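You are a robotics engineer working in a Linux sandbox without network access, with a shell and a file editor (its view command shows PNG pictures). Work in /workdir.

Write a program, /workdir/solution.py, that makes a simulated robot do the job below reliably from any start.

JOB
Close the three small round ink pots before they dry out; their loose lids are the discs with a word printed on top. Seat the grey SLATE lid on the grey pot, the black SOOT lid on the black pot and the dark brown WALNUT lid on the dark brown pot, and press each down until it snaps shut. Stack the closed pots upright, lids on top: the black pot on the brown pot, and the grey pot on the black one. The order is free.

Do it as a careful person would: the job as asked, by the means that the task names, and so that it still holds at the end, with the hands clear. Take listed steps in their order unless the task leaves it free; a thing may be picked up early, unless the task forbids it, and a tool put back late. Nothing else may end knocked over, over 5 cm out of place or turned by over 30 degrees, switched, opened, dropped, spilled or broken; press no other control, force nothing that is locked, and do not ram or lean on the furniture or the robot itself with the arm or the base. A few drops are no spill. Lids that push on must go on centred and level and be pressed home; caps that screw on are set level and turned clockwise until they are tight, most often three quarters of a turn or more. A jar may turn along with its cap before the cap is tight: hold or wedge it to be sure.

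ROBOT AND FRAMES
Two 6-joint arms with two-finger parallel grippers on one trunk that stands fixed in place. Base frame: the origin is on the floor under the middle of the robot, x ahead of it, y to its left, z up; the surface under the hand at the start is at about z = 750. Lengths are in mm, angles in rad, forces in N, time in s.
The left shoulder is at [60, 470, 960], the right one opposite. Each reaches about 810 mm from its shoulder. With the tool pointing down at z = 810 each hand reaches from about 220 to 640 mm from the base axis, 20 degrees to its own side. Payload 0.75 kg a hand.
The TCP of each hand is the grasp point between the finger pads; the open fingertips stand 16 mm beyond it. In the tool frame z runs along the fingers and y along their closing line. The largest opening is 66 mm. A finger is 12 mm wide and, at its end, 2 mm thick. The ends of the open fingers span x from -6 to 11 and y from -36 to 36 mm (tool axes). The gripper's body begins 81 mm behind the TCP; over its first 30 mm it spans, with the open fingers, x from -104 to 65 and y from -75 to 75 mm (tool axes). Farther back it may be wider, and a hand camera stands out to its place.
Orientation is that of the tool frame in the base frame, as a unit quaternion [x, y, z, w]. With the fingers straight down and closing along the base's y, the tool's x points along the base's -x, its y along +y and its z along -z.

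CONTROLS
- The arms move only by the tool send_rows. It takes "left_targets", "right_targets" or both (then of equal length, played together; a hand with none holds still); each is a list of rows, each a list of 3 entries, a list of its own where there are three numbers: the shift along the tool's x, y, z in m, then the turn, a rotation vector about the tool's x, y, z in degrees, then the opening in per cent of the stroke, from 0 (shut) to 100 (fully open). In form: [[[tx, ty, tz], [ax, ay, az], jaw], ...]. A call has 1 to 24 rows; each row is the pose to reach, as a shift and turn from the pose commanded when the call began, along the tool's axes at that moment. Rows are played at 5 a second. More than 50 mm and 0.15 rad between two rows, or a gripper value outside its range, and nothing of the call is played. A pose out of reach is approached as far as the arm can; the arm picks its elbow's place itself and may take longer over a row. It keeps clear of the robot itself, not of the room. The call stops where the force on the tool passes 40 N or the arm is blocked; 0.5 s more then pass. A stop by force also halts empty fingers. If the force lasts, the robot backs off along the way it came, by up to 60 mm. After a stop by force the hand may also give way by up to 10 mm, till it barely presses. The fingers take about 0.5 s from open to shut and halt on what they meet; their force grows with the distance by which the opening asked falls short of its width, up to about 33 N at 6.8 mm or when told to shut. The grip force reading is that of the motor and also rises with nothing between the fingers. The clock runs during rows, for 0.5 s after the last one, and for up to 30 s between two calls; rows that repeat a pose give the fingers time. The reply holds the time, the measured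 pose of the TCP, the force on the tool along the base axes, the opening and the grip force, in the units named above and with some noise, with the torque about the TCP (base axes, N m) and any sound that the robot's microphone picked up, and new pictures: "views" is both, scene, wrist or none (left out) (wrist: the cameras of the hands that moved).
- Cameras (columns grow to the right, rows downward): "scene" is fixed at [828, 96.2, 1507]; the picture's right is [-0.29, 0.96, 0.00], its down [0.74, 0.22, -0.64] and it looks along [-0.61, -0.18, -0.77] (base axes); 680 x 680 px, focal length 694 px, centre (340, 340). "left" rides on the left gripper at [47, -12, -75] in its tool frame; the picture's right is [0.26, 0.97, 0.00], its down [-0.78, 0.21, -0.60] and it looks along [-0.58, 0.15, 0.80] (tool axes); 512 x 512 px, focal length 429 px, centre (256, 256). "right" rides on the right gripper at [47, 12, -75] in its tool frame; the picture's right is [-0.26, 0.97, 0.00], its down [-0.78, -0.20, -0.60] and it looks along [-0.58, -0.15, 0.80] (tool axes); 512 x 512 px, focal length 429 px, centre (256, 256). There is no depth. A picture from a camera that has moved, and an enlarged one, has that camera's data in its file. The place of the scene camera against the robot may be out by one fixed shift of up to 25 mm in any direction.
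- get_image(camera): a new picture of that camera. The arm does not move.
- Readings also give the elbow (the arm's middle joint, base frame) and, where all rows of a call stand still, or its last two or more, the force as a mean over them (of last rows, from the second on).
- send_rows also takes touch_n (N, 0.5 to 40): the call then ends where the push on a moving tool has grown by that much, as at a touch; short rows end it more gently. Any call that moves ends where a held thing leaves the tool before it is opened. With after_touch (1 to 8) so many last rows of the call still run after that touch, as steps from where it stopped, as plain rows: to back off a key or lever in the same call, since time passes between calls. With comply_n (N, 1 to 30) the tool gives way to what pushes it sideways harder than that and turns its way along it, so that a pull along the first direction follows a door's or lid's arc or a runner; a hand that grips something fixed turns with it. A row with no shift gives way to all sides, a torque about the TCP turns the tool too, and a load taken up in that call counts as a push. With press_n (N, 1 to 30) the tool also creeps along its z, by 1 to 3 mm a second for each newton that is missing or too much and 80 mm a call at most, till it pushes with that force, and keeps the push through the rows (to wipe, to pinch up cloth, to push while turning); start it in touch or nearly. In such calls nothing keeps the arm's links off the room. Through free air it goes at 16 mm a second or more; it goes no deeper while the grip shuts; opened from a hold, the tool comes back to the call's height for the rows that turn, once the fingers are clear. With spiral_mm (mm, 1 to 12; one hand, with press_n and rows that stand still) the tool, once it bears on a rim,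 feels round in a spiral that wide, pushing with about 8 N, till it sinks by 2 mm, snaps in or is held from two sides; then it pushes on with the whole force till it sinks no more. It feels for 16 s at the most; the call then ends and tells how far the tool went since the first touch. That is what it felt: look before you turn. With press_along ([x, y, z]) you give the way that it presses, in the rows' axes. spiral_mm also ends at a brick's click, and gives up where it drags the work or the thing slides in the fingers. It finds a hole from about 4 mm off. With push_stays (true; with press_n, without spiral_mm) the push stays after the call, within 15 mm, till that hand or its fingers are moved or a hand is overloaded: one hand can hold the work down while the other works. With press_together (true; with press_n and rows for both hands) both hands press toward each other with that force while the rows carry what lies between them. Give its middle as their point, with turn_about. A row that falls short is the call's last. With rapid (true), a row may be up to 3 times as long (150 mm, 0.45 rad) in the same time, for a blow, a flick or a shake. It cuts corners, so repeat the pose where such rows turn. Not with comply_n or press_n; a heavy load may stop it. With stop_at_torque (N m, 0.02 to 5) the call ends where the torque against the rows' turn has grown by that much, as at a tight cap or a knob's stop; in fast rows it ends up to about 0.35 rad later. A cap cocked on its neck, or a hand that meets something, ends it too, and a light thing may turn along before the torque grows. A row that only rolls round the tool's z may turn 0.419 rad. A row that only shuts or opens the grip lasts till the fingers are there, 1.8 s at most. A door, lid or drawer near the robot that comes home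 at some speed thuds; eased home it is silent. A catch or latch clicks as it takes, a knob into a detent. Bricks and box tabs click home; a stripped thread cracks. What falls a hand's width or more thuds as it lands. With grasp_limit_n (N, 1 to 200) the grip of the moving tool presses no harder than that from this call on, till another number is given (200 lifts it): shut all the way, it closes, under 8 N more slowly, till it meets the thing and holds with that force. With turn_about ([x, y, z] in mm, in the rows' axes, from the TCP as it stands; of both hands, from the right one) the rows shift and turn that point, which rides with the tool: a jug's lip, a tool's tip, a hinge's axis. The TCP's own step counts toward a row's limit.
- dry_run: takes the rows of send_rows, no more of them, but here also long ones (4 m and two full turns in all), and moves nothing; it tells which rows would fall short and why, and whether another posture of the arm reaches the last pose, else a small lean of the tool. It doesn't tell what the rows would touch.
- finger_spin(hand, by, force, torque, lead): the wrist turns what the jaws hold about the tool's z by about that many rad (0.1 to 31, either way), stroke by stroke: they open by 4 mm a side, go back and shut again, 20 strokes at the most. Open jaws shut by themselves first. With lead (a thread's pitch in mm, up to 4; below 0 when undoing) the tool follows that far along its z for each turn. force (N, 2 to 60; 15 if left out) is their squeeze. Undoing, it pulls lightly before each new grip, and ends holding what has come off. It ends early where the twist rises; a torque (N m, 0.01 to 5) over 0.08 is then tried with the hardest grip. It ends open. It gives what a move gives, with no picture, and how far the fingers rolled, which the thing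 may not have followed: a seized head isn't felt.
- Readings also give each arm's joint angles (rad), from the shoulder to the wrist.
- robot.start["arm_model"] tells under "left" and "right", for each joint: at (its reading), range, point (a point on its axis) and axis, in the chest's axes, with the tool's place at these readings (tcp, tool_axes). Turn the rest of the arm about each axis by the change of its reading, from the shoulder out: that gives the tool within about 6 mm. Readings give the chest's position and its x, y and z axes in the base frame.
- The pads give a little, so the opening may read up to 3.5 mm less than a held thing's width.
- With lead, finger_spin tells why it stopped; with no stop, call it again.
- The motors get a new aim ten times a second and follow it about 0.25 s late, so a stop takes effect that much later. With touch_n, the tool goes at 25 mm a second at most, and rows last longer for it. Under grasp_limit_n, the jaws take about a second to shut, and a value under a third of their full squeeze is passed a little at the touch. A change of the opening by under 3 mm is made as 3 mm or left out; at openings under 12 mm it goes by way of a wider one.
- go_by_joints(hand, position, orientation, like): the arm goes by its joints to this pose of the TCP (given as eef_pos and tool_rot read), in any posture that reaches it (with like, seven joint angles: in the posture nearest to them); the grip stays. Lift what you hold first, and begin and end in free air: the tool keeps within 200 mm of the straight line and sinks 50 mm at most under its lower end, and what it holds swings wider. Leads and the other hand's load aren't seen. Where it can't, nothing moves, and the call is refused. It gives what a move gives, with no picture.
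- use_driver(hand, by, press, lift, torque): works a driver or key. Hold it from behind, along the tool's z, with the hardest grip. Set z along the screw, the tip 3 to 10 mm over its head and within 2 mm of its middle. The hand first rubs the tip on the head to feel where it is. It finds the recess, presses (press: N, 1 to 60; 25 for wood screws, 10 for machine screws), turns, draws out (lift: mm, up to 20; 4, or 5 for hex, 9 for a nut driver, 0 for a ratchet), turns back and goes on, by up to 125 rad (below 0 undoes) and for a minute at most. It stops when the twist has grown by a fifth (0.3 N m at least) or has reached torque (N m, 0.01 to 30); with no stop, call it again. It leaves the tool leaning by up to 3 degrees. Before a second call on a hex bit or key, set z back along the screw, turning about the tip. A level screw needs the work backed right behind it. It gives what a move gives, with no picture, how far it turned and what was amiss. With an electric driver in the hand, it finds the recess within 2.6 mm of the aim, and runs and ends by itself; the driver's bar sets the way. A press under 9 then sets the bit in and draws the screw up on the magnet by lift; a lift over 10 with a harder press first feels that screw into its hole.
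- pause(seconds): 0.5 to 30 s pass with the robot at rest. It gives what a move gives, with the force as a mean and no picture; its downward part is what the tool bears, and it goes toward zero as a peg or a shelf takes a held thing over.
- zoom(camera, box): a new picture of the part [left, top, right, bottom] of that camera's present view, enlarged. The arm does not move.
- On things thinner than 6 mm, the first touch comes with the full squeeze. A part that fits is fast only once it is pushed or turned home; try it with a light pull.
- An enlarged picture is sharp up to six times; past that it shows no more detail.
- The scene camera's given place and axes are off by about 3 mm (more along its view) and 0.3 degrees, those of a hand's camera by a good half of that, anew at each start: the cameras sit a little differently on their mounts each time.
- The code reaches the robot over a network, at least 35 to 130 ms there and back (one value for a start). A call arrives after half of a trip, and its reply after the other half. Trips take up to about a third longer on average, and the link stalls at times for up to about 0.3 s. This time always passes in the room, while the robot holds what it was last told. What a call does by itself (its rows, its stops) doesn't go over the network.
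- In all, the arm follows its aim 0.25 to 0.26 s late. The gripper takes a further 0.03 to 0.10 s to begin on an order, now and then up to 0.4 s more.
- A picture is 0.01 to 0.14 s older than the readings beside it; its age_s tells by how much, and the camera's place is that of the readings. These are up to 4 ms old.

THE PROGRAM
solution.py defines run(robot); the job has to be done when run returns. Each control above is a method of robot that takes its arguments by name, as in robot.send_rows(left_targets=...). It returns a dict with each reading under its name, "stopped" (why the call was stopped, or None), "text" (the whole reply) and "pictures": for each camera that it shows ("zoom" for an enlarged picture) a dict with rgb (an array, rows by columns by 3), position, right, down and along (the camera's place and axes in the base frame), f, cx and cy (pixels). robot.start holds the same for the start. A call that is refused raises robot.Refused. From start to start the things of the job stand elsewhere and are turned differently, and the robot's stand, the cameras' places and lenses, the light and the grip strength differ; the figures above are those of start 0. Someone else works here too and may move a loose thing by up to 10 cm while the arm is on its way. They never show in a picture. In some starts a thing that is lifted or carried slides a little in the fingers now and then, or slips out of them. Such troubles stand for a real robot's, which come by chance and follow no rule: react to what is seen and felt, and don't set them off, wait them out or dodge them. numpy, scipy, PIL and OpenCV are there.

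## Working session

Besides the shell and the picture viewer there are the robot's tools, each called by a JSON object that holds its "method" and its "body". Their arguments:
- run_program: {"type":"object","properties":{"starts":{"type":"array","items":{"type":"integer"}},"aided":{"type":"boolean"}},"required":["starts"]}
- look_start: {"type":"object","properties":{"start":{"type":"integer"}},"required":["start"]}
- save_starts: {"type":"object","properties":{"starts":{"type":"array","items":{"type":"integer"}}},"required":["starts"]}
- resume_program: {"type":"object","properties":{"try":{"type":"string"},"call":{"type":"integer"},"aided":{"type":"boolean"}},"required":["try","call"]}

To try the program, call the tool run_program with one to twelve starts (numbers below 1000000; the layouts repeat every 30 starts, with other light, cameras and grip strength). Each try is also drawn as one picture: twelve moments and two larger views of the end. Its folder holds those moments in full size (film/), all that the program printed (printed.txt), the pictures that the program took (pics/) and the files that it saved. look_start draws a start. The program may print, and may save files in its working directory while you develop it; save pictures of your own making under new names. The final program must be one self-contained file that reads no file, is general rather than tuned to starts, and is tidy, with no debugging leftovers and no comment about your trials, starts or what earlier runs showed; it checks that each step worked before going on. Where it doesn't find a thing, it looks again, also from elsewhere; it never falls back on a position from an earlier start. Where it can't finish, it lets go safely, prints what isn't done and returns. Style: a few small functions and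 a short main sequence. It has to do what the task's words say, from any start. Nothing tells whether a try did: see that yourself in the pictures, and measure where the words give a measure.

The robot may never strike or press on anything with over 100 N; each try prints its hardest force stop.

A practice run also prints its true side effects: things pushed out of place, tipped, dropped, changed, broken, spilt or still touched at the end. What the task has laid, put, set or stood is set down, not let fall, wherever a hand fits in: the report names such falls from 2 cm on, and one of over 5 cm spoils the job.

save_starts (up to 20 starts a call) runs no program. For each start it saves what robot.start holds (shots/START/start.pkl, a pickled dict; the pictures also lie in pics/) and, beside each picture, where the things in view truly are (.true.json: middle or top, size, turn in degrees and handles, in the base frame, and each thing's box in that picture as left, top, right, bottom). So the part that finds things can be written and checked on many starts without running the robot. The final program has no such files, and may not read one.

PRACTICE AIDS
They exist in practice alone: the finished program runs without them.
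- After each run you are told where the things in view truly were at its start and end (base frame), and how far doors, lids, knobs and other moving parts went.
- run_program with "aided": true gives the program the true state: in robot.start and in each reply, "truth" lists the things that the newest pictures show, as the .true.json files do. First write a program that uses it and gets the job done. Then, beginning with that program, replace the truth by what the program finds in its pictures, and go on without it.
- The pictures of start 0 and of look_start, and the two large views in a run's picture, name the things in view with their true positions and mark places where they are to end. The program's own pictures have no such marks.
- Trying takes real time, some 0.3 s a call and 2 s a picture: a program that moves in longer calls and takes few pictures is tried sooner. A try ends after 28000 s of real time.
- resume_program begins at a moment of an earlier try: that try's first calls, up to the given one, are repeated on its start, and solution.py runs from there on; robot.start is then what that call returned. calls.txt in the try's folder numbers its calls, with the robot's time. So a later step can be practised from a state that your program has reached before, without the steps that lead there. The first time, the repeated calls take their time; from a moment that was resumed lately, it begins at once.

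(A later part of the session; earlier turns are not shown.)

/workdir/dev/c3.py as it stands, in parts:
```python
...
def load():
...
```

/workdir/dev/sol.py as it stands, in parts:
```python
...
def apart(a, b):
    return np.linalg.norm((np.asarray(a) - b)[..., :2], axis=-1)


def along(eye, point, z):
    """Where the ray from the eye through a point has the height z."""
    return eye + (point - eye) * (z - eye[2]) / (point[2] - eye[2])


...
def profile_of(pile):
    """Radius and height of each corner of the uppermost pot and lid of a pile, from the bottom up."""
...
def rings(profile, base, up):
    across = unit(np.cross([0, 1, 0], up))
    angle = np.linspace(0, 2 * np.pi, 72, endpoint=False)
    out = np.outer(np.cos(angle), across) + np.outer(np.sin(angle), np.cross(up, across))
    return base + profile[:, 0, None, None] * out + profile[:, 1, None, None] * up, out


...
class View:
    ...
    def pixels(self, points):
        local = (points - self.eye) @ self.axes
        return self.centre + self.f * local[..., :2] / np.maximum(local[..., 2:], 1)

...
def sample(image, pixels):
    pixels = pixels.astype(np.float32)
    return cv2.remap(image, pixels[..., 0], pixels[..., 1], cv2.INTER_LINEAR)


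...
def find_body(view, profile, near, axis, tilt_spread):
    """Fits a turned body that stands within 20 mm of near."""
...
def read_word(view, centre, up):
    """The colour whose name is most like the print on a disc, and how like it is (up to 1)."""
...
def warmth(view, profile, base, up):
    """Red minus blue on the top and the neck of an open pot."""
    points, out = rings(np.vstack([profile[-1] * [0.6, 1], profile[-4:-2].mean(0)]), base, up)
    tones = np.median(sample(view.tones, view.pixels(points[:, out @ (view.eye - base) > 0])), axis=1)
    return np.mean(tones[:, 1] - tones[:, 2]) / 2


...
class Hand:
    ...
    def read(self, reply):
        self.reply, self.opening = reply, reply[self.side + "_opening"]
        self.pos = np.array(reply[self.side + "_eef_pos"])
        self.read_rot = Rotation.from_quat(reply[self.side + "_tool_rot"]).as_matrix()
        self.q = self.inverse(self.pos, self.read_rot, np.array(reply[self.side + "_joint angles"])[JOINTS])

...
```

View /tmp/m.png

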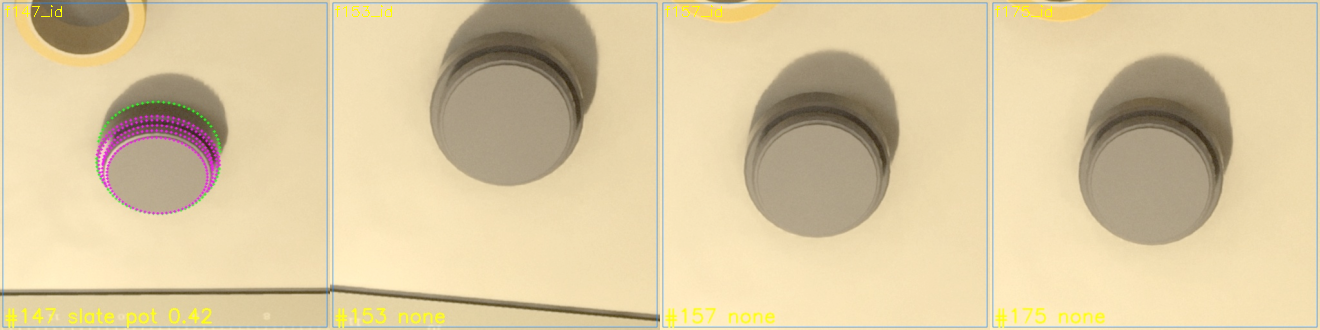

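```bash
cd /workdir && cat > dev/idstat.py <<'E'
import sys,pickle,glob,re,numpy as np,cv2
sys.path.insert(0,'/workdir/dev'); import sol; from idd import mk
from multiprocessing import Pool
cv2.setNumThreads(1)
def one(r):
    D=pickle.load(open(r+'/data.pkl','rb')); L=open(r+'/log.txt').read(); out=[]; seen=set()
    T={c:[(float(a),float(b)) for a,b in re.findall(r"\['%s pot'\].*?\(\[(\S+), (\S+)\]"%c,L)] for c in sol.POT_SIZE}
    for d in D:
        if d['kind']!='id' or d['call'] in seen or d['call']>300: continue
        seen.add(d['call'])
        if d['match'] and d['match'][1][-1].endswith('lid'): continue
        v=mk(d); row=dict(run=r,call=d['call'],match=d['match'] and d['match'][1][-1],dist=np.linalg.norm(v.eye-d['near']))
        row['true']=[c for c in T if [c+' pot'] in d['piles'] and any(sol.apart(t,d['near'][:2])<30 for t in T[c])]
        for c in sol.POT_SIZE:
            prof=sol.profile_of([c+' pot']); near=sol.along(v.eye,d['near'],sol.TABLE+prof[-1,1])-prof[-1,1]*sol.UP
            b,u,sc=sol.find_body(v,prof,near,sol.UP,d['args'][-1])
            row[c]=(sc,sol.warmth(v,prof,b,u),sol.read_word(v,b+prof[-1,1]*u,u)[1],b,u)
        out.append(row)
    return out
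if __name__=='__main__':
    R=[r for n in ('024','025','028','035','036','037') for r in sorted(glob.glob('runs/%s_*'%n))]
    pickle.dump(sum(Pool(2).map(one,R,1),[]),open('/tmp/idstat.pkl','wb'))
E
OMP_NUM_THREADS=1 OPENBLAS_NUM_THREADS=1 timeout 570 python3 dev/idstat.py; python3 - <<'E'
import pickle,numpy as np,sys
sys.path.insert(0,'/workdir/dev'); import sol
R=pickle.load(open('/tmp/idstat.pkl','rb')); print(len(R))
for c in sol.POT_SIZE:
    t=[r for r in R if r['true']==[c]]; m=np.array([r[c][0]-abs(r[c][1]-sol.WARMTH[c]) for r in t]); w=np.array([r[c][1] for r in t])
    print(c,len(t),'merit',np.percentile(m,[0,2,5,25,50,100]).round(2),'warmth',np.percentile(w,[0,2,50,98,100]).round(3))
    print('   low',[(r['run'][5:],r['call'],round(x,2)) for x,r in sorted(zip(m,t),key=lambda p:p[0])[:7]])
    mar=np.array([r[c][0]-abs(r[c][1]-sol.WARMTH[c])-max(r[o][0]-abs(r[o][1]-sol.WARMTH[o]) for o in sol.POT_SIZE if o!=c) for r in t]); print('   margin to other colours',np.percentile(mar,[0,2,5,50]).round(2))
    f=[r for r in R if not r['true']]; m=np.array([r[c][0]-abs(r[c][1]-sol.WARMTH[c]) for r in f])
    print('   false',len(f),np.percentile(m,[50,90,98,100]).round(2),[(r['run'][5:],r['call'],round(x,2),round(float(r[c][2]),2)) for x,r in sorted(zip(m,f),key=lambda p:-p[0])[:6]])
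E
```

```text
Traceback (most recent call last):
  File "<stdin>", line 3, in <module>
FileNotFoundError: [Errno 2] No such file or directory: '/tmp/idstat.pkl'
```

```bash
cd /workdir && cat > dev/idrep.py <<'E'
import pickle,numpy as np,sys
sys.path.insert(0,'/workdir/dev'); import sol
R=pickle.load(open('/tmp/idstat.pkl','rb')); print(len(R))
for c in sol.POT_SIZE:
    t=[r for r in R if r['true']==[c]]; m=np.array([r[c][0]-abs(r[c][1]-sol.WARMTH[c]) for r in t]); w=np.array([r[c][1] for r in t])
    print(c,len(t),'merit',np.percentile(m,[0,2,5,25,50,100]).round(2),'warmth',np.percentile(w,[0,2,50,98,100]).round(3))
    print('   low',[(r['run'][5:],r['call'],round(float(x),2)) for x,r in sorted(zip(m,t),key=lambda p:p[0])[:7]])
    mar=np.array([r[c][0]-abs(r[c][1]-sol.WARMTH[c])-max(r[o][0]-abs(r[o][1]-sol.WARMTH[o]) for o in sol.POT_SIZE if o!=c) for r in t]); print('   margin to other colours',np.percentile(mar,[0,2,5,50]).round(2))
    f=[r for r in R if not r['true']]; m=np.array([r[c][0]-abs(r[c][1]-sol.WARMTH[c]) for r in f])
    print('   false',len(f),np.percentile(m,[50,90,98,100]).round(2),[(r['run'][5:],r['call'],round(float(x),2),round(float(r[c][2]),2)) for x,r in sorted(zip(m,f),key=lambda p:-p[0])[:6]])
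E
OMP_NUM_THREADS=1 OPENBLAS_NUM_THREADS=1 python3 dev/idstat.py && python3 dev/idrep.py
```

```text
Still running in the background as job /tmp/bash_jobs.1000/a7fa6a9843f8 (pid 6969).
```

```bash
cat /tmp/bash_jobs.1000/a7fa6a9843f8/stdout; cd /workdir; python3 - <<'E'
import glob,re,numpy as np,collections
S=collections.defaultdict(list)
for n in ('024','025','028','035','036','037'):
  for f in glob.glob('runs/%s_*/log.txt'%n):
    L=open(f).read().split('\n')
    for i,l in enumerate(L):
        m=re.search(r'fit (\w+) h(\d+) .* score (\S+)',l)
        if m and not re.search('fit '+m[1]+' h'+m[2],L[i+1]) and 'TROUBLE' not in L[i+1]: S[m[1],int(m[2])].append((float(m[3]),f[5:-8]))
for k in sorted(S):
    v=sorted(S[k]); print(k,len(v),np.percentile([x[0] for x in v],[0,2,10,50]).round(2),v[:3])
E
```

```text
712
walnut 96 merit [-0.04  0.3   0.39  0.45  0.48  0.55] warmth [0.021 0.046 0.106 0.138 0.176]
   low [('024_start3', 34, -0.04), ('037_start216', 21, -0.04), ('028_start17', 6, 0.34), ('028_start17', 37, 0.37), ('028_start17', 62, 0.39), ('036_start21', 4, 0.4), ('037_start218', 13, 0.4)]
   margin to other colours [-0.08 -0.01  0.06  0.12]
   false 362 [0.1  0.23 0.33 0.54] [('025_start7', 5, 0.54, 0.23), ('025_start12', 5, 0.54, 0.29), ('037_start217', 5, 0.53, 0.24), ('025_start7', 6, 0.37, 0.34), ('028_start15', 67, 0.37, 0.29), ('036_start21', 74, 0.35, 0.29)]
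soot 133 merit [0.06 0.1  0.41 0.47 0.5  0.58] warmth [0.004 0.014 0.034 0.052 0.11 ]
   low [('037_start214', 61, 0.06), ('028_start28', 93, 0.09), ('025_start2', 61, 0.1), ('037_start216', 9, 0.1), ('037_start210', 52, 0.41), ('036_start22', 53, 0.41), ('028_start17', 38, 0.41)]
   margin to other colours [0.01 0.04 0.05 0.12]
   false 362 [0.07 0.24 0.36 0.51] [('025_start7', 6, 0.51, 0.34), ('028_start15', 67, 0.51, 0.29), ('036_start21', 74, 0.49, 0.29), ('037_start217', 6, 0.48, 0.32), ('035_start19', 6, 0.47, 0.35), ('037_start218', 100, 0.39, 0.3)]
slate 121 merit [-0.01  0.09  0.34  0.41  0.45  0.56] warmth [-0.022 -0.021 -0.006  0.015  0.029]
   low [('035_start20', 132, -0.01), ('035_start108', 128, -0.0), ('037_start215', 118, 0.02), ('028_start28', 182, 0.21), ('028_start28', 188, 0.21), ('028_start28', 191, 0.22), ('028_start17', 22, 0.34)]
   margin to other colours [-0.05 -0.02  0.06  0.11]
   false 362 [0.03 0.24 0.38 0.46] [('036_start24', 58, 0.46, 0.35), ('037_start218', 100, 0.45, 0.31), ('025_start9', 121, 0.43, 0.26), ('035_start19', 57, 0.43, 0.29), ('037_start211', 99, 0.42, 0.31), ('037_start219', 110, 0.41, 0.28)]
('check_load', 7) 839 [0.57 0.62 0.67 0.74] [(0.57, '025_start12'), (0.57, '037_start219'), (0.58, '025_start8')]
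('check_load', 16) 223 [0.66 0.7  0.73 0.77] [(0.66, '028_start17'), (0.68, '025_start4'), (0.7, '036_start22')]
('check_load', 20) 216 [0.63 0.66 0.71 0.75] [(0.63, '037_start210'), (0.64, '036_start24'), (0.65, '037_start210')]
('sight', 7) 591 [0.48 0.52 0.56 0.63] [(0.48, '028_start17'), (0.49, '028_start17'), (0.5, '028_start17')]
('sight', 14) 37 [0.11 0.12 0.29 0.44] [(0.11, '025_start10'), (0.13, '028_start16'), (0.14, '037_start215')]
('sight', 16) 502 [0.23 0.46 0.55 0.62] [(0.23, '036_start24'), (0.44, '025_start11'), (0.44, '028_start17')]
('sight', 18) 107 [0.06 0.12 0.46 0.61] [(0.06, '035_start108'), (0.1, '036_start25'), (0.12, '025_start8')]
('sight', 20) 407 [0.51 0.56 0.59 0.63] [(0.51, '037_start210'), (0.52, '037_start219'), (0.53, '036_start21')]
('sight', 38) 65 [0.55 0.58 0.62 0.71] [(0.55, '025_start9'), (0.58, '037_start214'), (0.59, '025_start9')]
('sight', 54) 32 [0.67 0.68 0.68 0.72] [(0.67, '037_start210'), (0.68, '025_start14'), (0.68, '036_start24')]
('sight_under', 14) 39 [0.08 0.09 0.4  0.46] [(0.08, '028_start16'), (0.09, '028_start16'), (0.37, '037_start218')]
('sight_under', 16) 42 [0.1  0.1  0.4  0.48] [(0.1, '028_start15'), (0.1, '028_start15'), (0.16, '028_start28')]
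('sight_under', 18) 78 [0.08 0.16 0.42 0.52] [(0.08, '036_start25'), (0.1, '036_start25'), (0.21, '036_start24')]
('sight_under', 38) 35 [0.42 0.43 0.49 0.59] [(0.42, '037_start215'), (0.44, '025_start9'), (0.46, '037_start217')]
```

```bash
cd /workdir && python3 - <<'E'
import pickle,numpy as np,sys,cv2
sys.path.insert(0,'/workdir/dev'); import sol
R=pickle.load(open('/tmp/idstat.pkl','rb'))
def best(r): return max((r[c][0]-abs(r[c][1]-sol.WARMTH[c]),c) for c in sol.POT_SIZE)
N=sorted([r for r in R if r['match'] is None],key=lambda r:-best(r)[0])
print(len(N),np.round([float(best(r)[0]) for r in N[:70]],2))
ims=[]
for r in N[:60]:
    im=cv2.resize(cv2.imread('%s/f%03d_id.jpg'%(r['run'],r['call'])),(130,130),interpolation=cv2.INTER_AREA)
    cv2.putText(im,'%.2f %s'%(best(r)[0],best(r)[1][:3]),(2,12),0,.45,(0,0,255),1); ims.append(im)
cv2.imwrite('/tmp/m.png',np.vstack([np.hstack(ims[i:i+10]) for i in range(0,60,10)]))
E
```

```text
374 [0.38 0.38 0.37 0.37 0.37 0.37 0.37 0.37 0.36 0.36 0.36 0.36 0.36 0.34
 0.34 0.31 0.31 0.31 0.3  0.3  0.3  0.29 0.29 0.29 0.29 0.29 0.29 0.29
 0.29 0.29 0.29 0.29 0.28 0.28 0.28 0.28 0.28 0.28 0.28 0.28 0.28 0.28
 0.27 0.27 0.27 0.27 0.26 0.26 0.26 0.26 0.26 0.26 0.26 0.26 0.25 0.25
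 0.25 0.25 0.25 0.24 0.24 0.24 0.24 0.24 0.24 0.24 0.24 0.24 0.24 0.24]
```

View /tmp/m.png

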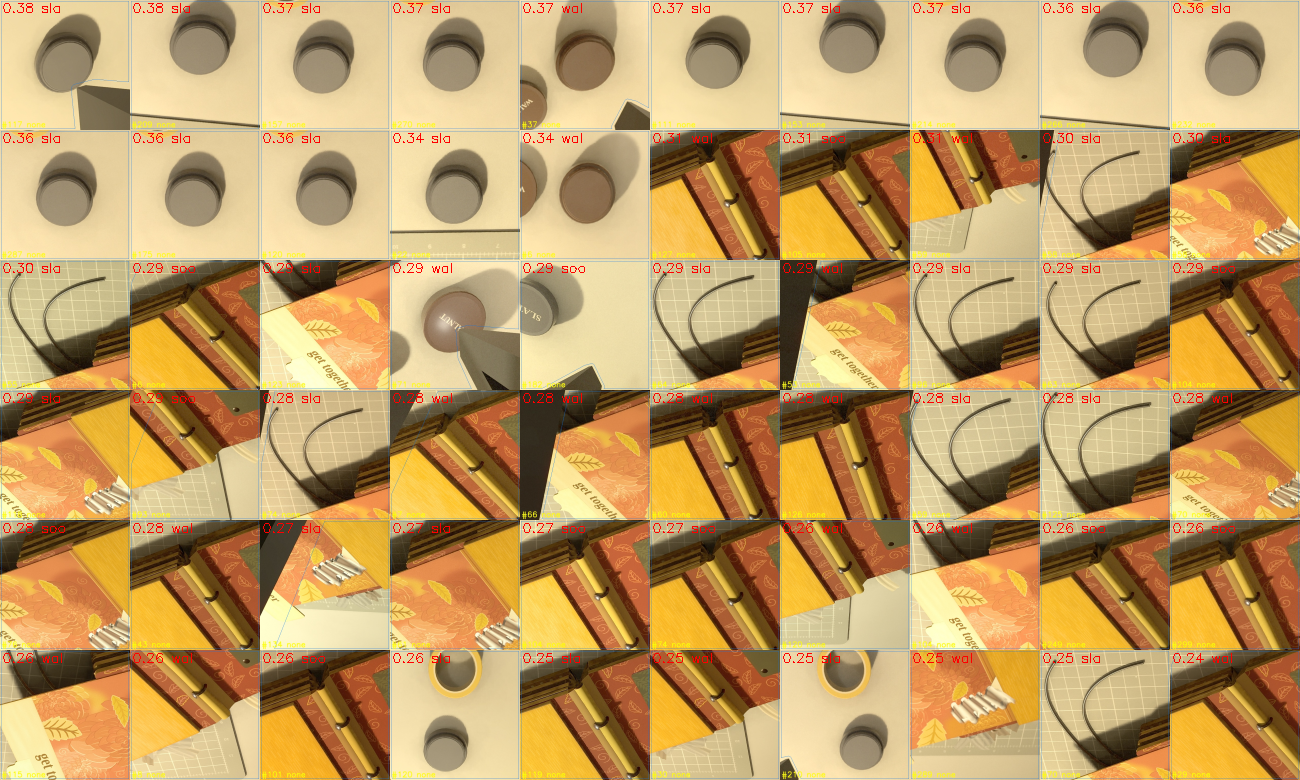

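```bash
cd /workdir && cat > /tmp/pl.py <<'E'
import pickle,numpy as np,sys,cv2,collections
sys.path.insert(0,'/workdir/dev'); import sol; from idd import mk
R=pickle.load(open('/tmp/idstat.pkl','rb'))
def best(r): return max((r[c][0]-abs(r[c][1]-sol.WARMTH[c]),c) for c in sol.POT_SIZE)
by=collections.defaultdict(list)
for r in R: by[r['run']].append(r)
for run,rs in by.items():
    D={}
    for d in pickle.load(open(run+'/data.pkl','rb')):
        if d['kind']=='id': D.setdefault(d['call'],d)
    for r in rs:
        v=mk(D[r['call']]); m,c=best(r); prof=sol.profile_of([c+' pot']); b,u=r[c][3:]
        pts=sol.rings(prof[-1]*np.c_[np.linspace(0.2,0.85,8),np.ones(8)],b,u)[0]
        t=sol.sample(v.tones,v.pixels(pts)); fr=sol.sample(v.free,v.pixels(pts))
        r['f']=(np.abs(np.diff(t,axis=1)).sum(2).mean(),np.percentile(np.abs(np.diff(t[...,0],axis=0)),90),np.median(t[...,0]),t[...,0].std(),fr.mean(),np.percentile(np.abs(np.diff(t[...,0],axis=1)),90))
pickle.dump(R,open('/tmp/idstat2.pkl','wb'))
E
python3 /tmp/pl.py; python3 - <<'E'
import pickle,numpy as np,sys
sys.path.insert(0,'/workdir/dev'); import sol
np.set_printoptions(precision=3,suppress=True,linewidth=200)
R=pickle.load(open('/tmp/idstat2.pkl','rb'))
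def best(r): return max((r[c][0]-abs(r[c][1]-sol.WARMTH[c]),c) for c in sol.POT_SIZE)
T=np.array([r['f'] for r in R if best(r)[0]>0.33]); F=[r for r in R if 0.18<best(r)[0]<=0.33]
print(len(T)); print(np.percentile(T,[0,50,90,98,100],axis=0)); print(len(F)); print(np.percentile([r['f'] for r in F],[0,2,10,50,100],axis=0))
for r in sorted(F,key=lambda r:r['f'][0])[:22]: print(r['run'][5:],r['call'],'%.2f'%best(r)[0],best(r)[1],np.array(r['f']),r['true'])
E
```

```text
353
[[0.01  0.005 0.264 0.007 0.816 0.004]
 [0.022 0.013 0.445 0.014 1.    0.011]
 [0.037 0.022 0.565 0.022 1.    0.019]
 [0.047 0.027 0.648 0.025 1.    0.025]
 [0.054 0.031 0.864 0.047 1.    0.029]]
115
[[0.02  0.016 0.066 0.04  0.573 0.015]
 [0.022 0.026 0.2   0.062 0.989 0.019]
 [0.056 0.143 0.359 0.086 1.    0.069]
 [0.261 0.308 0.946 0.244 1.    0.192]
 [0.612 0.793 1.914 0.722 1.    0.435]]
025_start9 206 0.21 walnut [0.02  0.016 0.246 0.04  1.    0.015] []
035_start108 129 0.21 slate [0.022 0.058 0.314 0.123 1.    0.021] []
035_start108 120 0.26 slate [0.022 0.057 0.325 0.131 1.    0.022] []
025_start9 133 0.20 walnut [0.022 0.023 0.272 0.057 1.    0.018] []
035_start20 142 0.21 walnut [0.025 0.033 0.262 0.068 0.984 0.018] []
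037_start219 190 0.20 walnut [0.031 0.023 0.276 0.06  1.    0.021] []
037_start213 210 0.25 slate [0.031 0.055 0.325 0.136 1.    0.023] []
028_start15 71 0.19 soot [0.048 0.188 0.066 0.179 1.    0.049] []
025_start10 169 0.21 slate [0.051 0.169 0.88  0.186 1.    0.106] []
037_start217 182 0.29 soot [0.055 0.22  0.456 0.269 0.573 0.088] []
028_start28 182 0.23 soot [0.055 0.171 0.431 0.105 1.    0.076] ['slate']
028_start28 191 0.22 soot [0.056 0.145 0.438 0.101 1.    0.068] ['slate']
028_start17 287 0.20 soot [0.057 0.205 0.911 0.287 1.    0.103] []
025_start7 70 0.23 soot [0.057 0.17  1.008 0.103 1.    0.099] []
028_start28 188 0.21 slate [0.058 0.206 0.442 0.12  1.    0.083] ['slate']
025_start9 124 0.24 soot [0.061 0.164 1.02  0.086 1.    0.111] []
025_start4 109 0.18 soot [0.061 0.037 1.104 0.093 1.    0.023] []
028_start28 74 0.28 slate [0.063 0.16  1.016 0.077 1.    0.096] []
024_start13 63 0.29 slate [0.064 0.178 1.014 0.081 1.    0.106] []
028_start15 70 0.25 slate [0.064 0.189 1.006 0.074 1.    0.105] []
024_start28 58 0.30 slate [0.065 0.163 1.032 0.078 1.    0.099] []
024_start3 16 0.21 slate [0.066 0.207 0.996 0.073 1.    0.117] []
```

```bash
cd /workdir && cat solution.py && sed -n 1,430p dev/sol.py
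```

```text
import sys
sys.path.insert(0,'/workdir/dev')
import wrap
def run(robot):
    wrap.main(robot)
"""Closes three ink pots with their lids and stacks them, guided by the hands' cameras."""
import itertools
import re

import cv2
import numpy as np
from scipy.ndimage import maximum_filter, maximum_filter1d
from scipy.optimize import lsq_linear
from scipy.spatial.transform import Rotation

STEPS = [("walnut lid", "walnut pot"), ("soot lid", "soot pot"), ("slate lid", "slate pot"),
         ("soot lid", "walnut lid"), ("slate lid", "soot lid")]
ATTEMPTS = 24
POT_SIZE = {"walnut": (21.4, 15.6), "soot": (21.4, 18.0), "slate": (20.4, 14.0)}  # radius, height
WARMTH = {"walnut": 0.10, "soot": 0.03, "slate": -0.025}  # red minus blue, against the table
WORD_HEIGHT = {"walnut": 3.8, "soot": 6.5, "slate": 5.1}
WORD_LENGTH, LID_HEIGHT, LID_OVERLAP = 25.0, 7.0, 5.0

TABLE, CARRY, NEAR, FAR = 750.0, 32.0, 130.0, 330.0  # the table; heights over it to carry and to look from
LOOKOUTS = [("left", 450, 140), ("right", 450, -140), ("right", 520, -280), ("right", 400, 0), ("left", 540, 20),
            ("left", 500, 280), ("left", 340, 200), ("right", 340, -280), ("right", 560, -100)]

JOINTS = [0, 1, 3, 4, 5, 6]
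STIFFNESS = np.array([43, 265, 227, 10, 37, 10]) * 1e3  # N mm / rad
PLAY = np.array([[-2, -30, -5, -2, -6, -2], [2, 9, 9, 2, 2, 2]]) * 1e-3  # lag of each joint, either way
SAG = np.array([0, -6, 0, 0, 0, 0]) * 1e-5  # its change for each mm of reach past 500
DOWNWARD = np.array([[-1, 0, 0, -1, -1, -1], [1, 1, 1, 1, 0, 1]])  # bounds on the joints' steps in a descent
WRIST, REACH, JAW = 200.0, 575.0, 56.0
TIP = np.array([3.0, 0.0, 16.0])
FINGER_EDGES = np.array([[(7, 0, 15.9), (-1, 0, 16.2)], [(-2.2, 0, 13), (-4.65, 0, -15)], [(8.05, 4, 14), (9.9, 13, 0)],
                         [(7, 0, 16), (-1, 0, 16)], [(-2.57, 0, 13), (-8.48, 0, -15)], [(8.05, 4, 14), (10.2, 13, 0)]])
FINGER = np.array([(8, 0, 16), (8, 3, 16), (-2.3, 0, 16), (-13, 0, -40), (-13, 30, -40), (16, 36, -38), (22, 0, -40)])
PALM = np.array([(65, y, -81) for y in range(-75, 76, 25)])

UP = np.array([0.0, 0.0, 1.0])
FALLEN = [(14, UP), (38, UP)] + [(9, np.array([0.39 * np.cos(a), 0.39 * np.sin(a), 0.92])) for a in range(6)]  # level, axis
RNG = np.random.default_rng(0)


class Trouble(Exception):
    """A step went wrong in a way that a new attempt may mend."""


# Geometry

def unit(v):
    return v / np.linalg.norm(v, axis=-1, keepdims=True)


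def apart(a, b):
    return np.linalg.norm((np.asarray(a) - b)[..., :2], axis=-1)


def along(eye, point, z):
    """Where the ray from the eye through a point has the height z."""
    return eye + (point - eye) * (z - eye[2]) / (point[2] - eye[2])


def turn(vector):
    return Rotation.from_rotvec(vector).as_matrix()


def rotvec(rot):
    return Rotation.from_matrix(rot).as_rotvec()


def tool_frame(yaw, lean):
    return turn([0, 0, yaw]) @ turn([0, -lean, 0]) @ np.diag([-1.0, 1.0, -1.0])


def between(a, b, mm, rad):
    """Evenly spaced poses after a up to b."""
    twist = rotvec(b[1] @ a[1].T)
    count = int(max(np.linalg.norm(b[0] - a[0]) / mm, np.linalg.norm(twist) / rad)) + 1
    return [(a[0] + t * (b[0] - a[0]), turn(t * twist) @ a[1]) for t in np.arange(1, count + 1) / count]


def profile_of(pile):
    """Radius and height of each corner of the uppermost pot and lid of a pile, from the bottom up."""
    rows, z = [], 0.0
    for colour, kind in map(str.split, pile):
        r, h = POT_SIZE[colour]
        if kind == "pot":
            rows = [(r - .4, z), (r, z + 1)]
            z += h
            rows += [(r - a, z - b) for a, b in ((0, 6.2), (.8, 5.1), (2.25, 4.2), (2.25, 1.6), (3.1, .6), (3.9, 0))]
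        else:
            rows, z = rows[:-4], max(z - LID_OVERLAP, 0)
            rows += [(r + a, z + b) for a, b in ((.55, 0), (.75, 1), (.75, 5), (.65, 6), (.3, LID_HEIGHT))]
            z += LID_HEIGHT
    return np.array(rows)


def rings(profile, base, up):
    across = unit(np.cross([0, 1, 0], up))
    angle = np.linspace(0, 2 * np.pi, 72, endpoint=False)
    out = np.outer(np.cos(angle), across) + np.outer(np.sin(angle), np.cross(up, across))
    return base + profile[:, 0, None, None] * out + profile[:, 1, None, None] * up, out


# Seeing

class View:
    """A picture with its camera's place; 'tones' holds its brightness and two hues, 'free' what is not hidden."""

    def __init__(self, picture, eye, axes):
        self.eye, self.axes = eye, axes
        self.f, self.centre = picture["f"], np.array([picture["cx"], picture["cy"]]) - 0.5
        rgb = picture["rgb"].astype(np.float32)
        r, g, b = np.moveaxis(rgb / (np.median(rgb[::4, ::4], axis=(0, 1)) + 5), 2, 0)
        self.tones = cv2.GaussianBlur(np.dstack([(r + g + b) / 3, 2 * (r - g), 2 * (b - g)]), (0, 0), 1.0)
        self.free = np.zeros(g.shape, np.uint8)
        self.free[4:-4, 4:-4] = 1

    def pixels(self, points):
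        local = (points - self.eye) @ self.axes
        return self.centre + self.f * local[..., :2] / np.maximum(local[..., 2:], 1)

    def scale(self, point):
        return self.f / max((point - self.eye) @ self.axes[:, 2], 30)

    def hide(self, points):
        hull = cv2.convexHull(np.clip(self.pixels(points), -9e3, 9e3).astype(np.int32))
        cv2.fillConvexPoly(self.free, hull, 0)
        cv2.polylines(self.free, [hull], True, 0, int(1.5 * self.scale(points[0])) + 1)


def sample(image, pixels):
    pixels = pixels.astype(np.float32)
    return cv2.remap(image, pixels[..., 0], pixels[..., 1], cv2.INTER_LINEAR)


def visible_edges(profile, base, up, eye):
    """Points on the corners of a turned body that the eye sees, their tangents and their weights."""
    points, out = rings(profile, base, up)
    ray = eye - points
    side = np.diff(np.vstack([[0, profile[0, 1]], profile, [0, profile[-1, 1]]]), axis=0)
    normal = side[:, 1, None, None] * out - side[:, 0, None, None] * up
    below, above = (ray * normal[:-1]).sum(-1) > 0, (ray * normal[1:]).sum(-1) > 0
    reach = (profile[:, 1, None, None] - profile[:, 1, None]) / (ray @ up)
    hit = points + reach[..., None] * ray - base - profile[:, 1, None, None, None] * up
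    through = np.linalg.norm(hit, axis=-1) < profile[:, 0, None, None] - 0.02
    seen = (below | above) & ~(through & (reach > 0)).any(0)
    outline = (below != above) & ~(through & (reach < 0)).any(0)
    bend = np.abs(np.diff(np.arctan2(side[:, 1], side[:, 0])))[:, None]
    seen &= outline | ((bend > 0.3) & (profile[:, 1:] > profile[0, 1] + 2))
    return points[seen], np.broadcast_to(np.cross(up, out), points.shape)[seen], np.where(outline, 1, 0.4)[seen]


def edge_scan(view, points, tangents, width):
    """Edge strength across each point's edge, where that is in view, and how shifting the point moves it."""
    at = view.pixels(points)
    lengthwise = unit(view.pixels(points + 0.1 * tangents) - at)
    across = lengthwise[:, ::-1] * [1, -1]
    lines = at[:, None] + np.arange(-width - 1, width + 1.1, 0.5)[:, None] * across[:, None]
    tones = np.mean([sample(view.tones, lines + k * lengthwise[:, None]) for k in (-4, -2, 0, 2, 4)], axis=0)
    strength = np.linalg.norm(tones[:, 4:] - tones[:, :-4], axis=2)
    free = -maximum_filter1d(-sample(view.free, lines).astype(int), 9, axis=1)[:, 2:-2]
    noise = np.median(strength[free > 0]) if free.any() else 0
    moves = np.stack([((view.pixels(points + 0.01 * e) - at) * across).sum(1) / 0.01 for e in np.eye(3)], 1)
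    return np.maximum(strength - noise, 0), free, moves


def align(view, edges, width, jacobian, precision, pull, tries):
    """The small motion that lays a model's edges on the picture's, and how well they fit then (0 to 1)."""
    points, tangents, weight = edges
    strength, free, moves = edge_scan(view, points, tangents, width)
    J = jacobian(points, moves)
    peak = (strength == maximum_filter1d(strength, 7, axis=1)) * free * strength / (strength + 0.04)
    peak[:, [0, -1]] = 0
    row, col = np.nonzero(peak > 0.1)
    if len(row) < 20:
        return np.zeros(len(pull)), 0.0
    a, b, c = (strength[row, col + k] for k in (-1, 0, 1))
    offset = (col + 0.5 * (a - c) / np.minimum(a - 2 * b + c, -1e-6)) / 2 - width
    worth = peak[row, col] * weight[row]
    steps = np.arange(peak.shape[1]) / 2 - width
    table = np.zeros_like(peak)
    np.maximum.at(table, row, worth[:, None] * np.exp(-0.5 * ((steps - offset[:, None]) / 1.2) ** 2))

    def merit(x):
        cols = np.clip(np.rint((x @ J.T + width) * 2).astype(int), 0, len(steps) - 1)
        return table[np.arange(len(J)), cols].sum(1) - 0.5 * np.einsum("ni,ij,nj->n", x - pull, precision, x - pull)

    def polish(x):
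        for spread in (1.5, 1.0, 1.0, 0.8):
            w = worth * np.exp(-0.5 * ((offset - J[row] @ x) / spread) ** 2)
            x = np.linalg.solve(J[row].T @ (J[row] * w[:, None]) + precision, J[row].T @ (w * offset) + precision @ pull)
        return x

    seeds = np.zeros((1, len(pull)))
    if tries:
        draw = RNG.choice(len(row), (tries, len(pull)), p=worth ** 3 / (worth ** 3).sum())
        Jd = J[row[draw]]
        rhs = np.einsum("nki,nk->ni", Jd, offset[draw]) + precision @ pull
        drawn = np.linalg.solve(np.einsum("nki,nkj->nij", Jd, Jd) + precision, rhs[..., None])[..., 0]
        seeds = np.vstack([seeds, pull, drawn[np.argsort(-merit(drawn))[:12]]])
    fits = np.array([polish(x) for x in seeds])
    merits = merit(fits)
    return fits[merits.argmax()], merits.max() / max(weight @ free[:, len(steps) // 2], 15)


def fit_body(view, profile, base, up, spread, tilt_spread):
    """Place, axis and goodness of fit of a turned body; the spreads say how far base and up may be off."""
    precision = np.diag(1 / np.r_[np.broadcast_to(spread, 3), tilt_spread, tilt_spread] ** 2)
    base0, up0 = base, up
    for reach, tries in ((5, 3000), (2, 1500), (0.7, 0), (0.7, 0)):
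        x, score = align(view, visible_edges(profile, base, up, view.eye), int(reach * view.scale(base)) + 3,
                         lambda points, moves: np.c_[moves, np.cross(points - base, moves)[:, :2]],
                         precision, np.r_[base0 - base, np.cross(up, up0)[:2]], tries)
        base, up = base + x[:3], turn(np.r_[x[3:], 0]) @ up
    return base, up, score


def round_spots(view, middle, span, height, radius=21.5, grid=1.5):
    """Votes and places of upright cylinders that may stand within span of middle, best first."""
    pad = int(radius / grid) + 2
    steps = grid * np.arange(-pad - int(span / grid), pad + int(span / grid) + 1)
    X, Y = np.meshgrid(middle[0] + steps, middle[1] + steps, indexing="ij")
    tones = cv2.GaussianBlur(view.tones, (0, 0), max(0.1, 0.6 * grid * view.scale(middle) - 1))
    slopes = []
    for z in (middle[2], middle[2] + height):
        pixels = view.pixels(np.dstack([X, Y, np.full_like(X, z)]))
        free = cv2.erode(sample(view.free, pixels), np.ones((3, 3)))[..., None]
        gx, gy = (cv2.Sobel(sample(tones, pixels), -1, 1 - k, k, scale=0.125) * free for k in (1, 0))
        slopes.append(((gx * gx - gy * gy).sum(2), 2 * (gx * gy).sum(2)))
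    X, Y, votes = X[pad:-pad, pad:-pad], Y[pad:-pad, pad:-pad], 0
    for angle in np.linspace(0, 2 * np.pi, 36, endpoint=False):
        c, s = np.cos(angle), np.sin(angle)
        i, j = pad + round(radius * c / grid), pad + round(radius * s / grid)
        part = np.s_[i:i - 2 * pad, j:j - 2 * pad]
        foot, top = (np.sqrt(np.maximum(a[part] * (c * c - s * s) + b[part] * 2 * c * s, 0)) for a, b in slopes)
        edge = np.where((view.eye[0] - X) * c + (view.eye[1] - Y) * s > 0, foot, top)
        votes = votes + edge / (edge + 0.04) / 36
    peaks = np.argwhere((votes == maximum_filter(votes, int(14 / grid))) & (votes >= min(0.3, votes.max())))
    return sorted(((votes[i, j], np.array([X[i, j], Y[i, j], middle[2]])) for i, j in peaks), key=lambda p: -p[0])


def find_body(view, profile, near, axis, tilt_spread):
    """Fits a turned body that stands within 20 mm of near."""
    foot, shoulder = profile[0, 1], profile[profile[:, 0] > profile[0, 0], 1].max() + 1
    spots = [spot - foot * UP for _, spot in round_spots(view, near + foot * UP, 20, shoulder - foot)]
    fits = []
    for start in [spots[0], near] + spots[1:3]:
        base, up, score = fit_body(view, profile, start, axis, 10, tilt_spread)
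        fits.append((score - 0.012 * abs(base[2] - near[2]), (base, up, score)))
        if fits[-1][0] > 0.5:
            break
    return max(fits, key=lambda fit: fit[0])[1]


def read_word(view, centre, up):
    """The colour whose name is most like the print on a disc, and how like it is (up to 1)."""
    x, y = np.meshgrid(np.arange(-14, 14.1, 0.4), np.arange(-4.4, 4.5, 0.4))
    out = rings(np.zeros((1, 2)), centre, up)[1][[0, 18]]
    spun = (x - 1j * y).ravel() * np.exp(1j * np.radians(np.arange(0, 360, 2)))[:, None]
    grey = cv2.GaussianBlur(view.tones[..., 0], (0, 0), 0.15 * view.scale(centre))
    seen = sample(grey, view.pixels(centre + np.dstack([spun.real, spun.imag]) @ out))
    seen = seen - seen.mean(1, keepdims=True)
    seen = seen / (np.linalg.norm(seen, axis=1, keepdims=True) + 0.1)
    likeness = {}
    for colour, height in WORD_HEIGHT.items():
        word = cv2.putText(np.zeros((300, 900), np.uint8), colour.upper(), (150, 200), cv2.FONT_HERSHEY_COMPLEX, 4, 255, 11)
        left, top, w, h = cv2.boundingRect(word)
        sx, sy = w / WORD_LENGTH, h / height
        word = cv2.GaussianBlur(word.astype(np.float32), (0, 0), 0.3 * sx, sigmaY=0.3 * sy)
        prints = np.array([sample(word, np.dstack([left + w / 2 + (x + dx) * sx, top + h / 2 + (y + dy) * sy])).ravel()
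                           for dx, dy in itertools.product(np.arange(-1.2, 1.3, 0.4), repeat=2)])
        likeness[colour] = (seen @ unit(prints - prints.mean(1, keepdims=True)).T).max()
    return max(likeness.items(), key=lambda item: item[1])


def warmth(view, profile, base, up):
    """Red minus blue on the top and the neck of an open pot."""
    points, out = rings(np.vstack([profile[-1] * [0.6, 1], profile[-4:-2].mean(0)]), base, up)
    tones = np.median(sample(view.tones, view.pixels(points[:, out @ (view.eye - base) > 0])), axis=1)
    return np.mean(tones[:, 1] - tones[:, 2]) / 2


def identify(view, spot, piles, rests, tilt_spread):
    """Which pile, resting in one of these ways, shows its top at spot: its merit, parts, place and axis, or None."""
    matches = []
    for pile, (level, axis) in itertools.product(piles, rests):
        profile, (colour, kind) = profile_of(pile), pile[-1].split()
        near = along(view.eye, spot, TABLE + level + profile[-1, 1]) - profile[-1, 1] * axis
        base, up, score = find_body(view, profile, near, axis, tilt_spread)
        word, likeness = read_word(view, base + profile[-1, 1] * up, up)
        if kind == "lid" and word == colour and likeness > 0.55 and score > 0.35:
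            matches.append((score + likeness, pile, base, up))
        elif kind == "pot" and likeness < 0.5:
            merit = score - abs(warmth(view, profile, base, up) - WARMTH[colour])
            if merit > 0.38:
                matches.append((merit, pile, base, up))
    return max(matches, key=lambda match: match[0], default=None)


# Moving

class Ear:
    """Counts the lids that were heard to snap shut and have not popped open since."""

    def __init__(self):
        self.shut = 0

    def hear(self, reply):
        words = re.findall(r"\w+", reply["text"])
        self.shut += words.count("snap") - words.count("pop")


class Hand:
    """One arm. Its soft joints trail their command, and 'skew' is how its tool lies askew of the readings."""

    def __init__(self, robot, ear, side):
        self.robot, self.ear, self.side, self.sign = robot, ear, side, 1 if side == "left" else -1
        model, chest = robot.start["arm_model"][side], np.array(robot.start["chest position"])
        self.q0 = np.array(model["at"])[JOINTS]
        self.pivots, self.axes = np.array(model["point"])[JOINTS] + chest, unit(np.array(model["axis"])[JOINTS])
        self.home = np.array(model["tcp"]) + chest, turn(rotvec(np.transpose(model["tool_axes"])))
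        self.shoulder = np.r_[self.pivots[0, :2], self.pivots[1, 2]]
        self.skew, self.skew_spread = np.eye(3), 0.06
        self.play, self.lead, self.way = PLAY.copy(), np.zeros(6), np.zeros(6)
        self.jaw, self.load = 100.0, None
        self.read(robot.start)
        self.command = self.pos, self.read_rot
        self.eye = np.array([47.2, -12.4 * self.sign, -75.2])
        self.optics = turn([0, 0, -0.2591 * self.sign]) @ np.array([[0, -.8026, -.5965], [1, 0, 0], [0, -.5965, .8026]])
        self.find_camera(robot.start["pictures"][side])

    @property
    def rot(self):
        return self.read_rot @ self.skew

    def forward(self, q):
        rot, shift, axes, pivots = np.eye(3), np.zeros(3), [], []
        for axis, pivot, step in zip(self.axes, self.pivots, turn(self.axes * (q - self.q0)[:, None])):
            axes.append(rot @ axis)
            pivots.append(rot @ pivot + shift)
            shift, rot = shift + rot @ (pivot - step @ pivot), rot @ step
        pos = rot @ self.home[0] + shift
        return pos, rot @ self.home[1], np.c_[np.cross(axes, pos - np.array(pivots)), axes].T

    def inverse(self, pos, rot, q):
        weights = np.array([1, 1, 1, 200, 200, 200])
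        for _ in range(40):
            at, facing, J = self.forward(q)
            miss, J = weights * np.r_[pos - at, rotvec(rot @ facing.T)], weights[:, None] * J
            if np.abs(miss).max() < 0.01:
                break
            step = np.linalg.solve(J.T @ J + 10 * np.eye(6), J.T @ miss)
            q = q + step / max(1, np.abs(step).max() / 0.3)
        return q

    def bearing(self, point):
        return np.arctan2(*(point - self.shoulder)[1::-1])

    def stretch(self, pos, rot):
        return np.linalg.norm(pos - WRIST * rot[:, 2] - self.shoulder)

    def read(self, reply):
        self.reply, self.opening = reply, reply[self.side + "_opening"]
        self.pos = np.array(reply[self.side + "_eef_pos"])
        self.read_rot = Rotation.from_quat(reply[self.side + "_tool_rot"]).as_matrix()
        self.q = self.inverse(self.pos, self.read_rot, np.array(reply[self.side + "_joint angles"])[JOINTS])

    def send(self, joint_path, settle=2):
        poses = [self.command]
        for q in joint_path:
            poses += between(poses[-1], self.forward(q)[:2], 48, 0.145)
        poses = poses[1:] + poses[-1:] * settle
        for first in range(0, len(poses), 24):
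            (at, facing), part = self.command, poses[first:first + 24]
            rows = [[((p - at) @ facing / 1000).tolist(), np.degrees(rotvec(facing.T @ r)).tolist(), self.jaw]
                    for p, r in part]
            self.read(self.robot.send_rows(**{self.side + "_targets": rows}))
            self.command = part[-1]
            self.ear.hear(self.reply)
            if self.reply["stopped"]:
                self.command, self.lead, self.way = (self.pos, self.read_rot), np.zeros(6), np.zeros(6)
                break

    def follow(self, joint_path, free):
        """Leads each joint along the path by its lag, which it learns on moves through free air."""
        q, commands = self.q, []
        for new in joint_path:
            way, q = np.where(np.abs(new - q) > 8e-4, np.sign(new - q), self.way), new
            self.lead = np.where(way == self.way, self.lead, np.where(way > 0, self.play[1], self.play[0]))
            self.way = way
            commands.append(q + self.lead + SAG * (apart(self.forward(q)[0], self.shoulder) - 500))
        self.send(commands)
        if free and self.reply["stopped"]:
            raise Trouble(self.reply["stopped"])
        if free:
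            self.lead = self.lead + q - self.q
            learnt = self.play + 0.35 * (self.lead - self.play) * (self.way == [[-1], [1]])
            self.play = np.clip(learnt, PLAY - 0.015, PLAY + 0.015)

    def move(self, *goals, pace=30, free=True):
        path = [self.q]
        for start, goal in zip([(self.pos, self.rot), *goals], goals):
            for pos, rot in between(start, goal, pace, 0.12):
                path.append(self.inverse(pos, rot @ self.skew.T, path[-1]))
        self.follow(path[1:], free)

    def lower(self, pos, rot, free=True):
        """A short, exact step down: none of the big joints turns back, so their lag stays as it is."""
        weights = np.array([1, 1, 1, 60, 60, 60])
        miss = weights * np.r_[pos - self.pos, rotvec(rot @ self.rot.T)]
        step = lsq_linear(weights[:, None] * self.forward(self.q)[2], miss, DOWNWARD, method="bvls").x
        self.follow([self.q + step / 2, self.q + step], free)

    def slope(self, goal, gap):
        """The way to the point, gap above a goal, from which the joints come down on it without turning back."""
        slant = (645 - min(apart(goal, self.shoulder), REACH)) / 450
        return gap * UP + np.clip(slant * (gap - 3), 0, 8) * unit((goal - self.shoulder) * [1, 1, 0])

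    def travel(self, pos, rot):
        """Takes the empty hand to a pose, well above all that stands on the table."""
        high, self.jaw = TABLE + 110, max(self.jaw, JAW / 0.66)
        self.move((np.r_[self.pos[:2], max(self.pos[2], high)], self.rot), (np.r_[pos[:2], max(pos[2], high)], rot),
                  (pos, rot), pace=45)

    def park(self):
        place = np.array([300, 430 * self.sign, TABLE + 230])
        if apart(self.pos, place) > 30:
            self.travel(place, tool_frame(0, 0))

    def grip(self, width):
        self.jaw = float(np.clip(width / 0.66, 0, 100))
        self.send([], settle=4)
```

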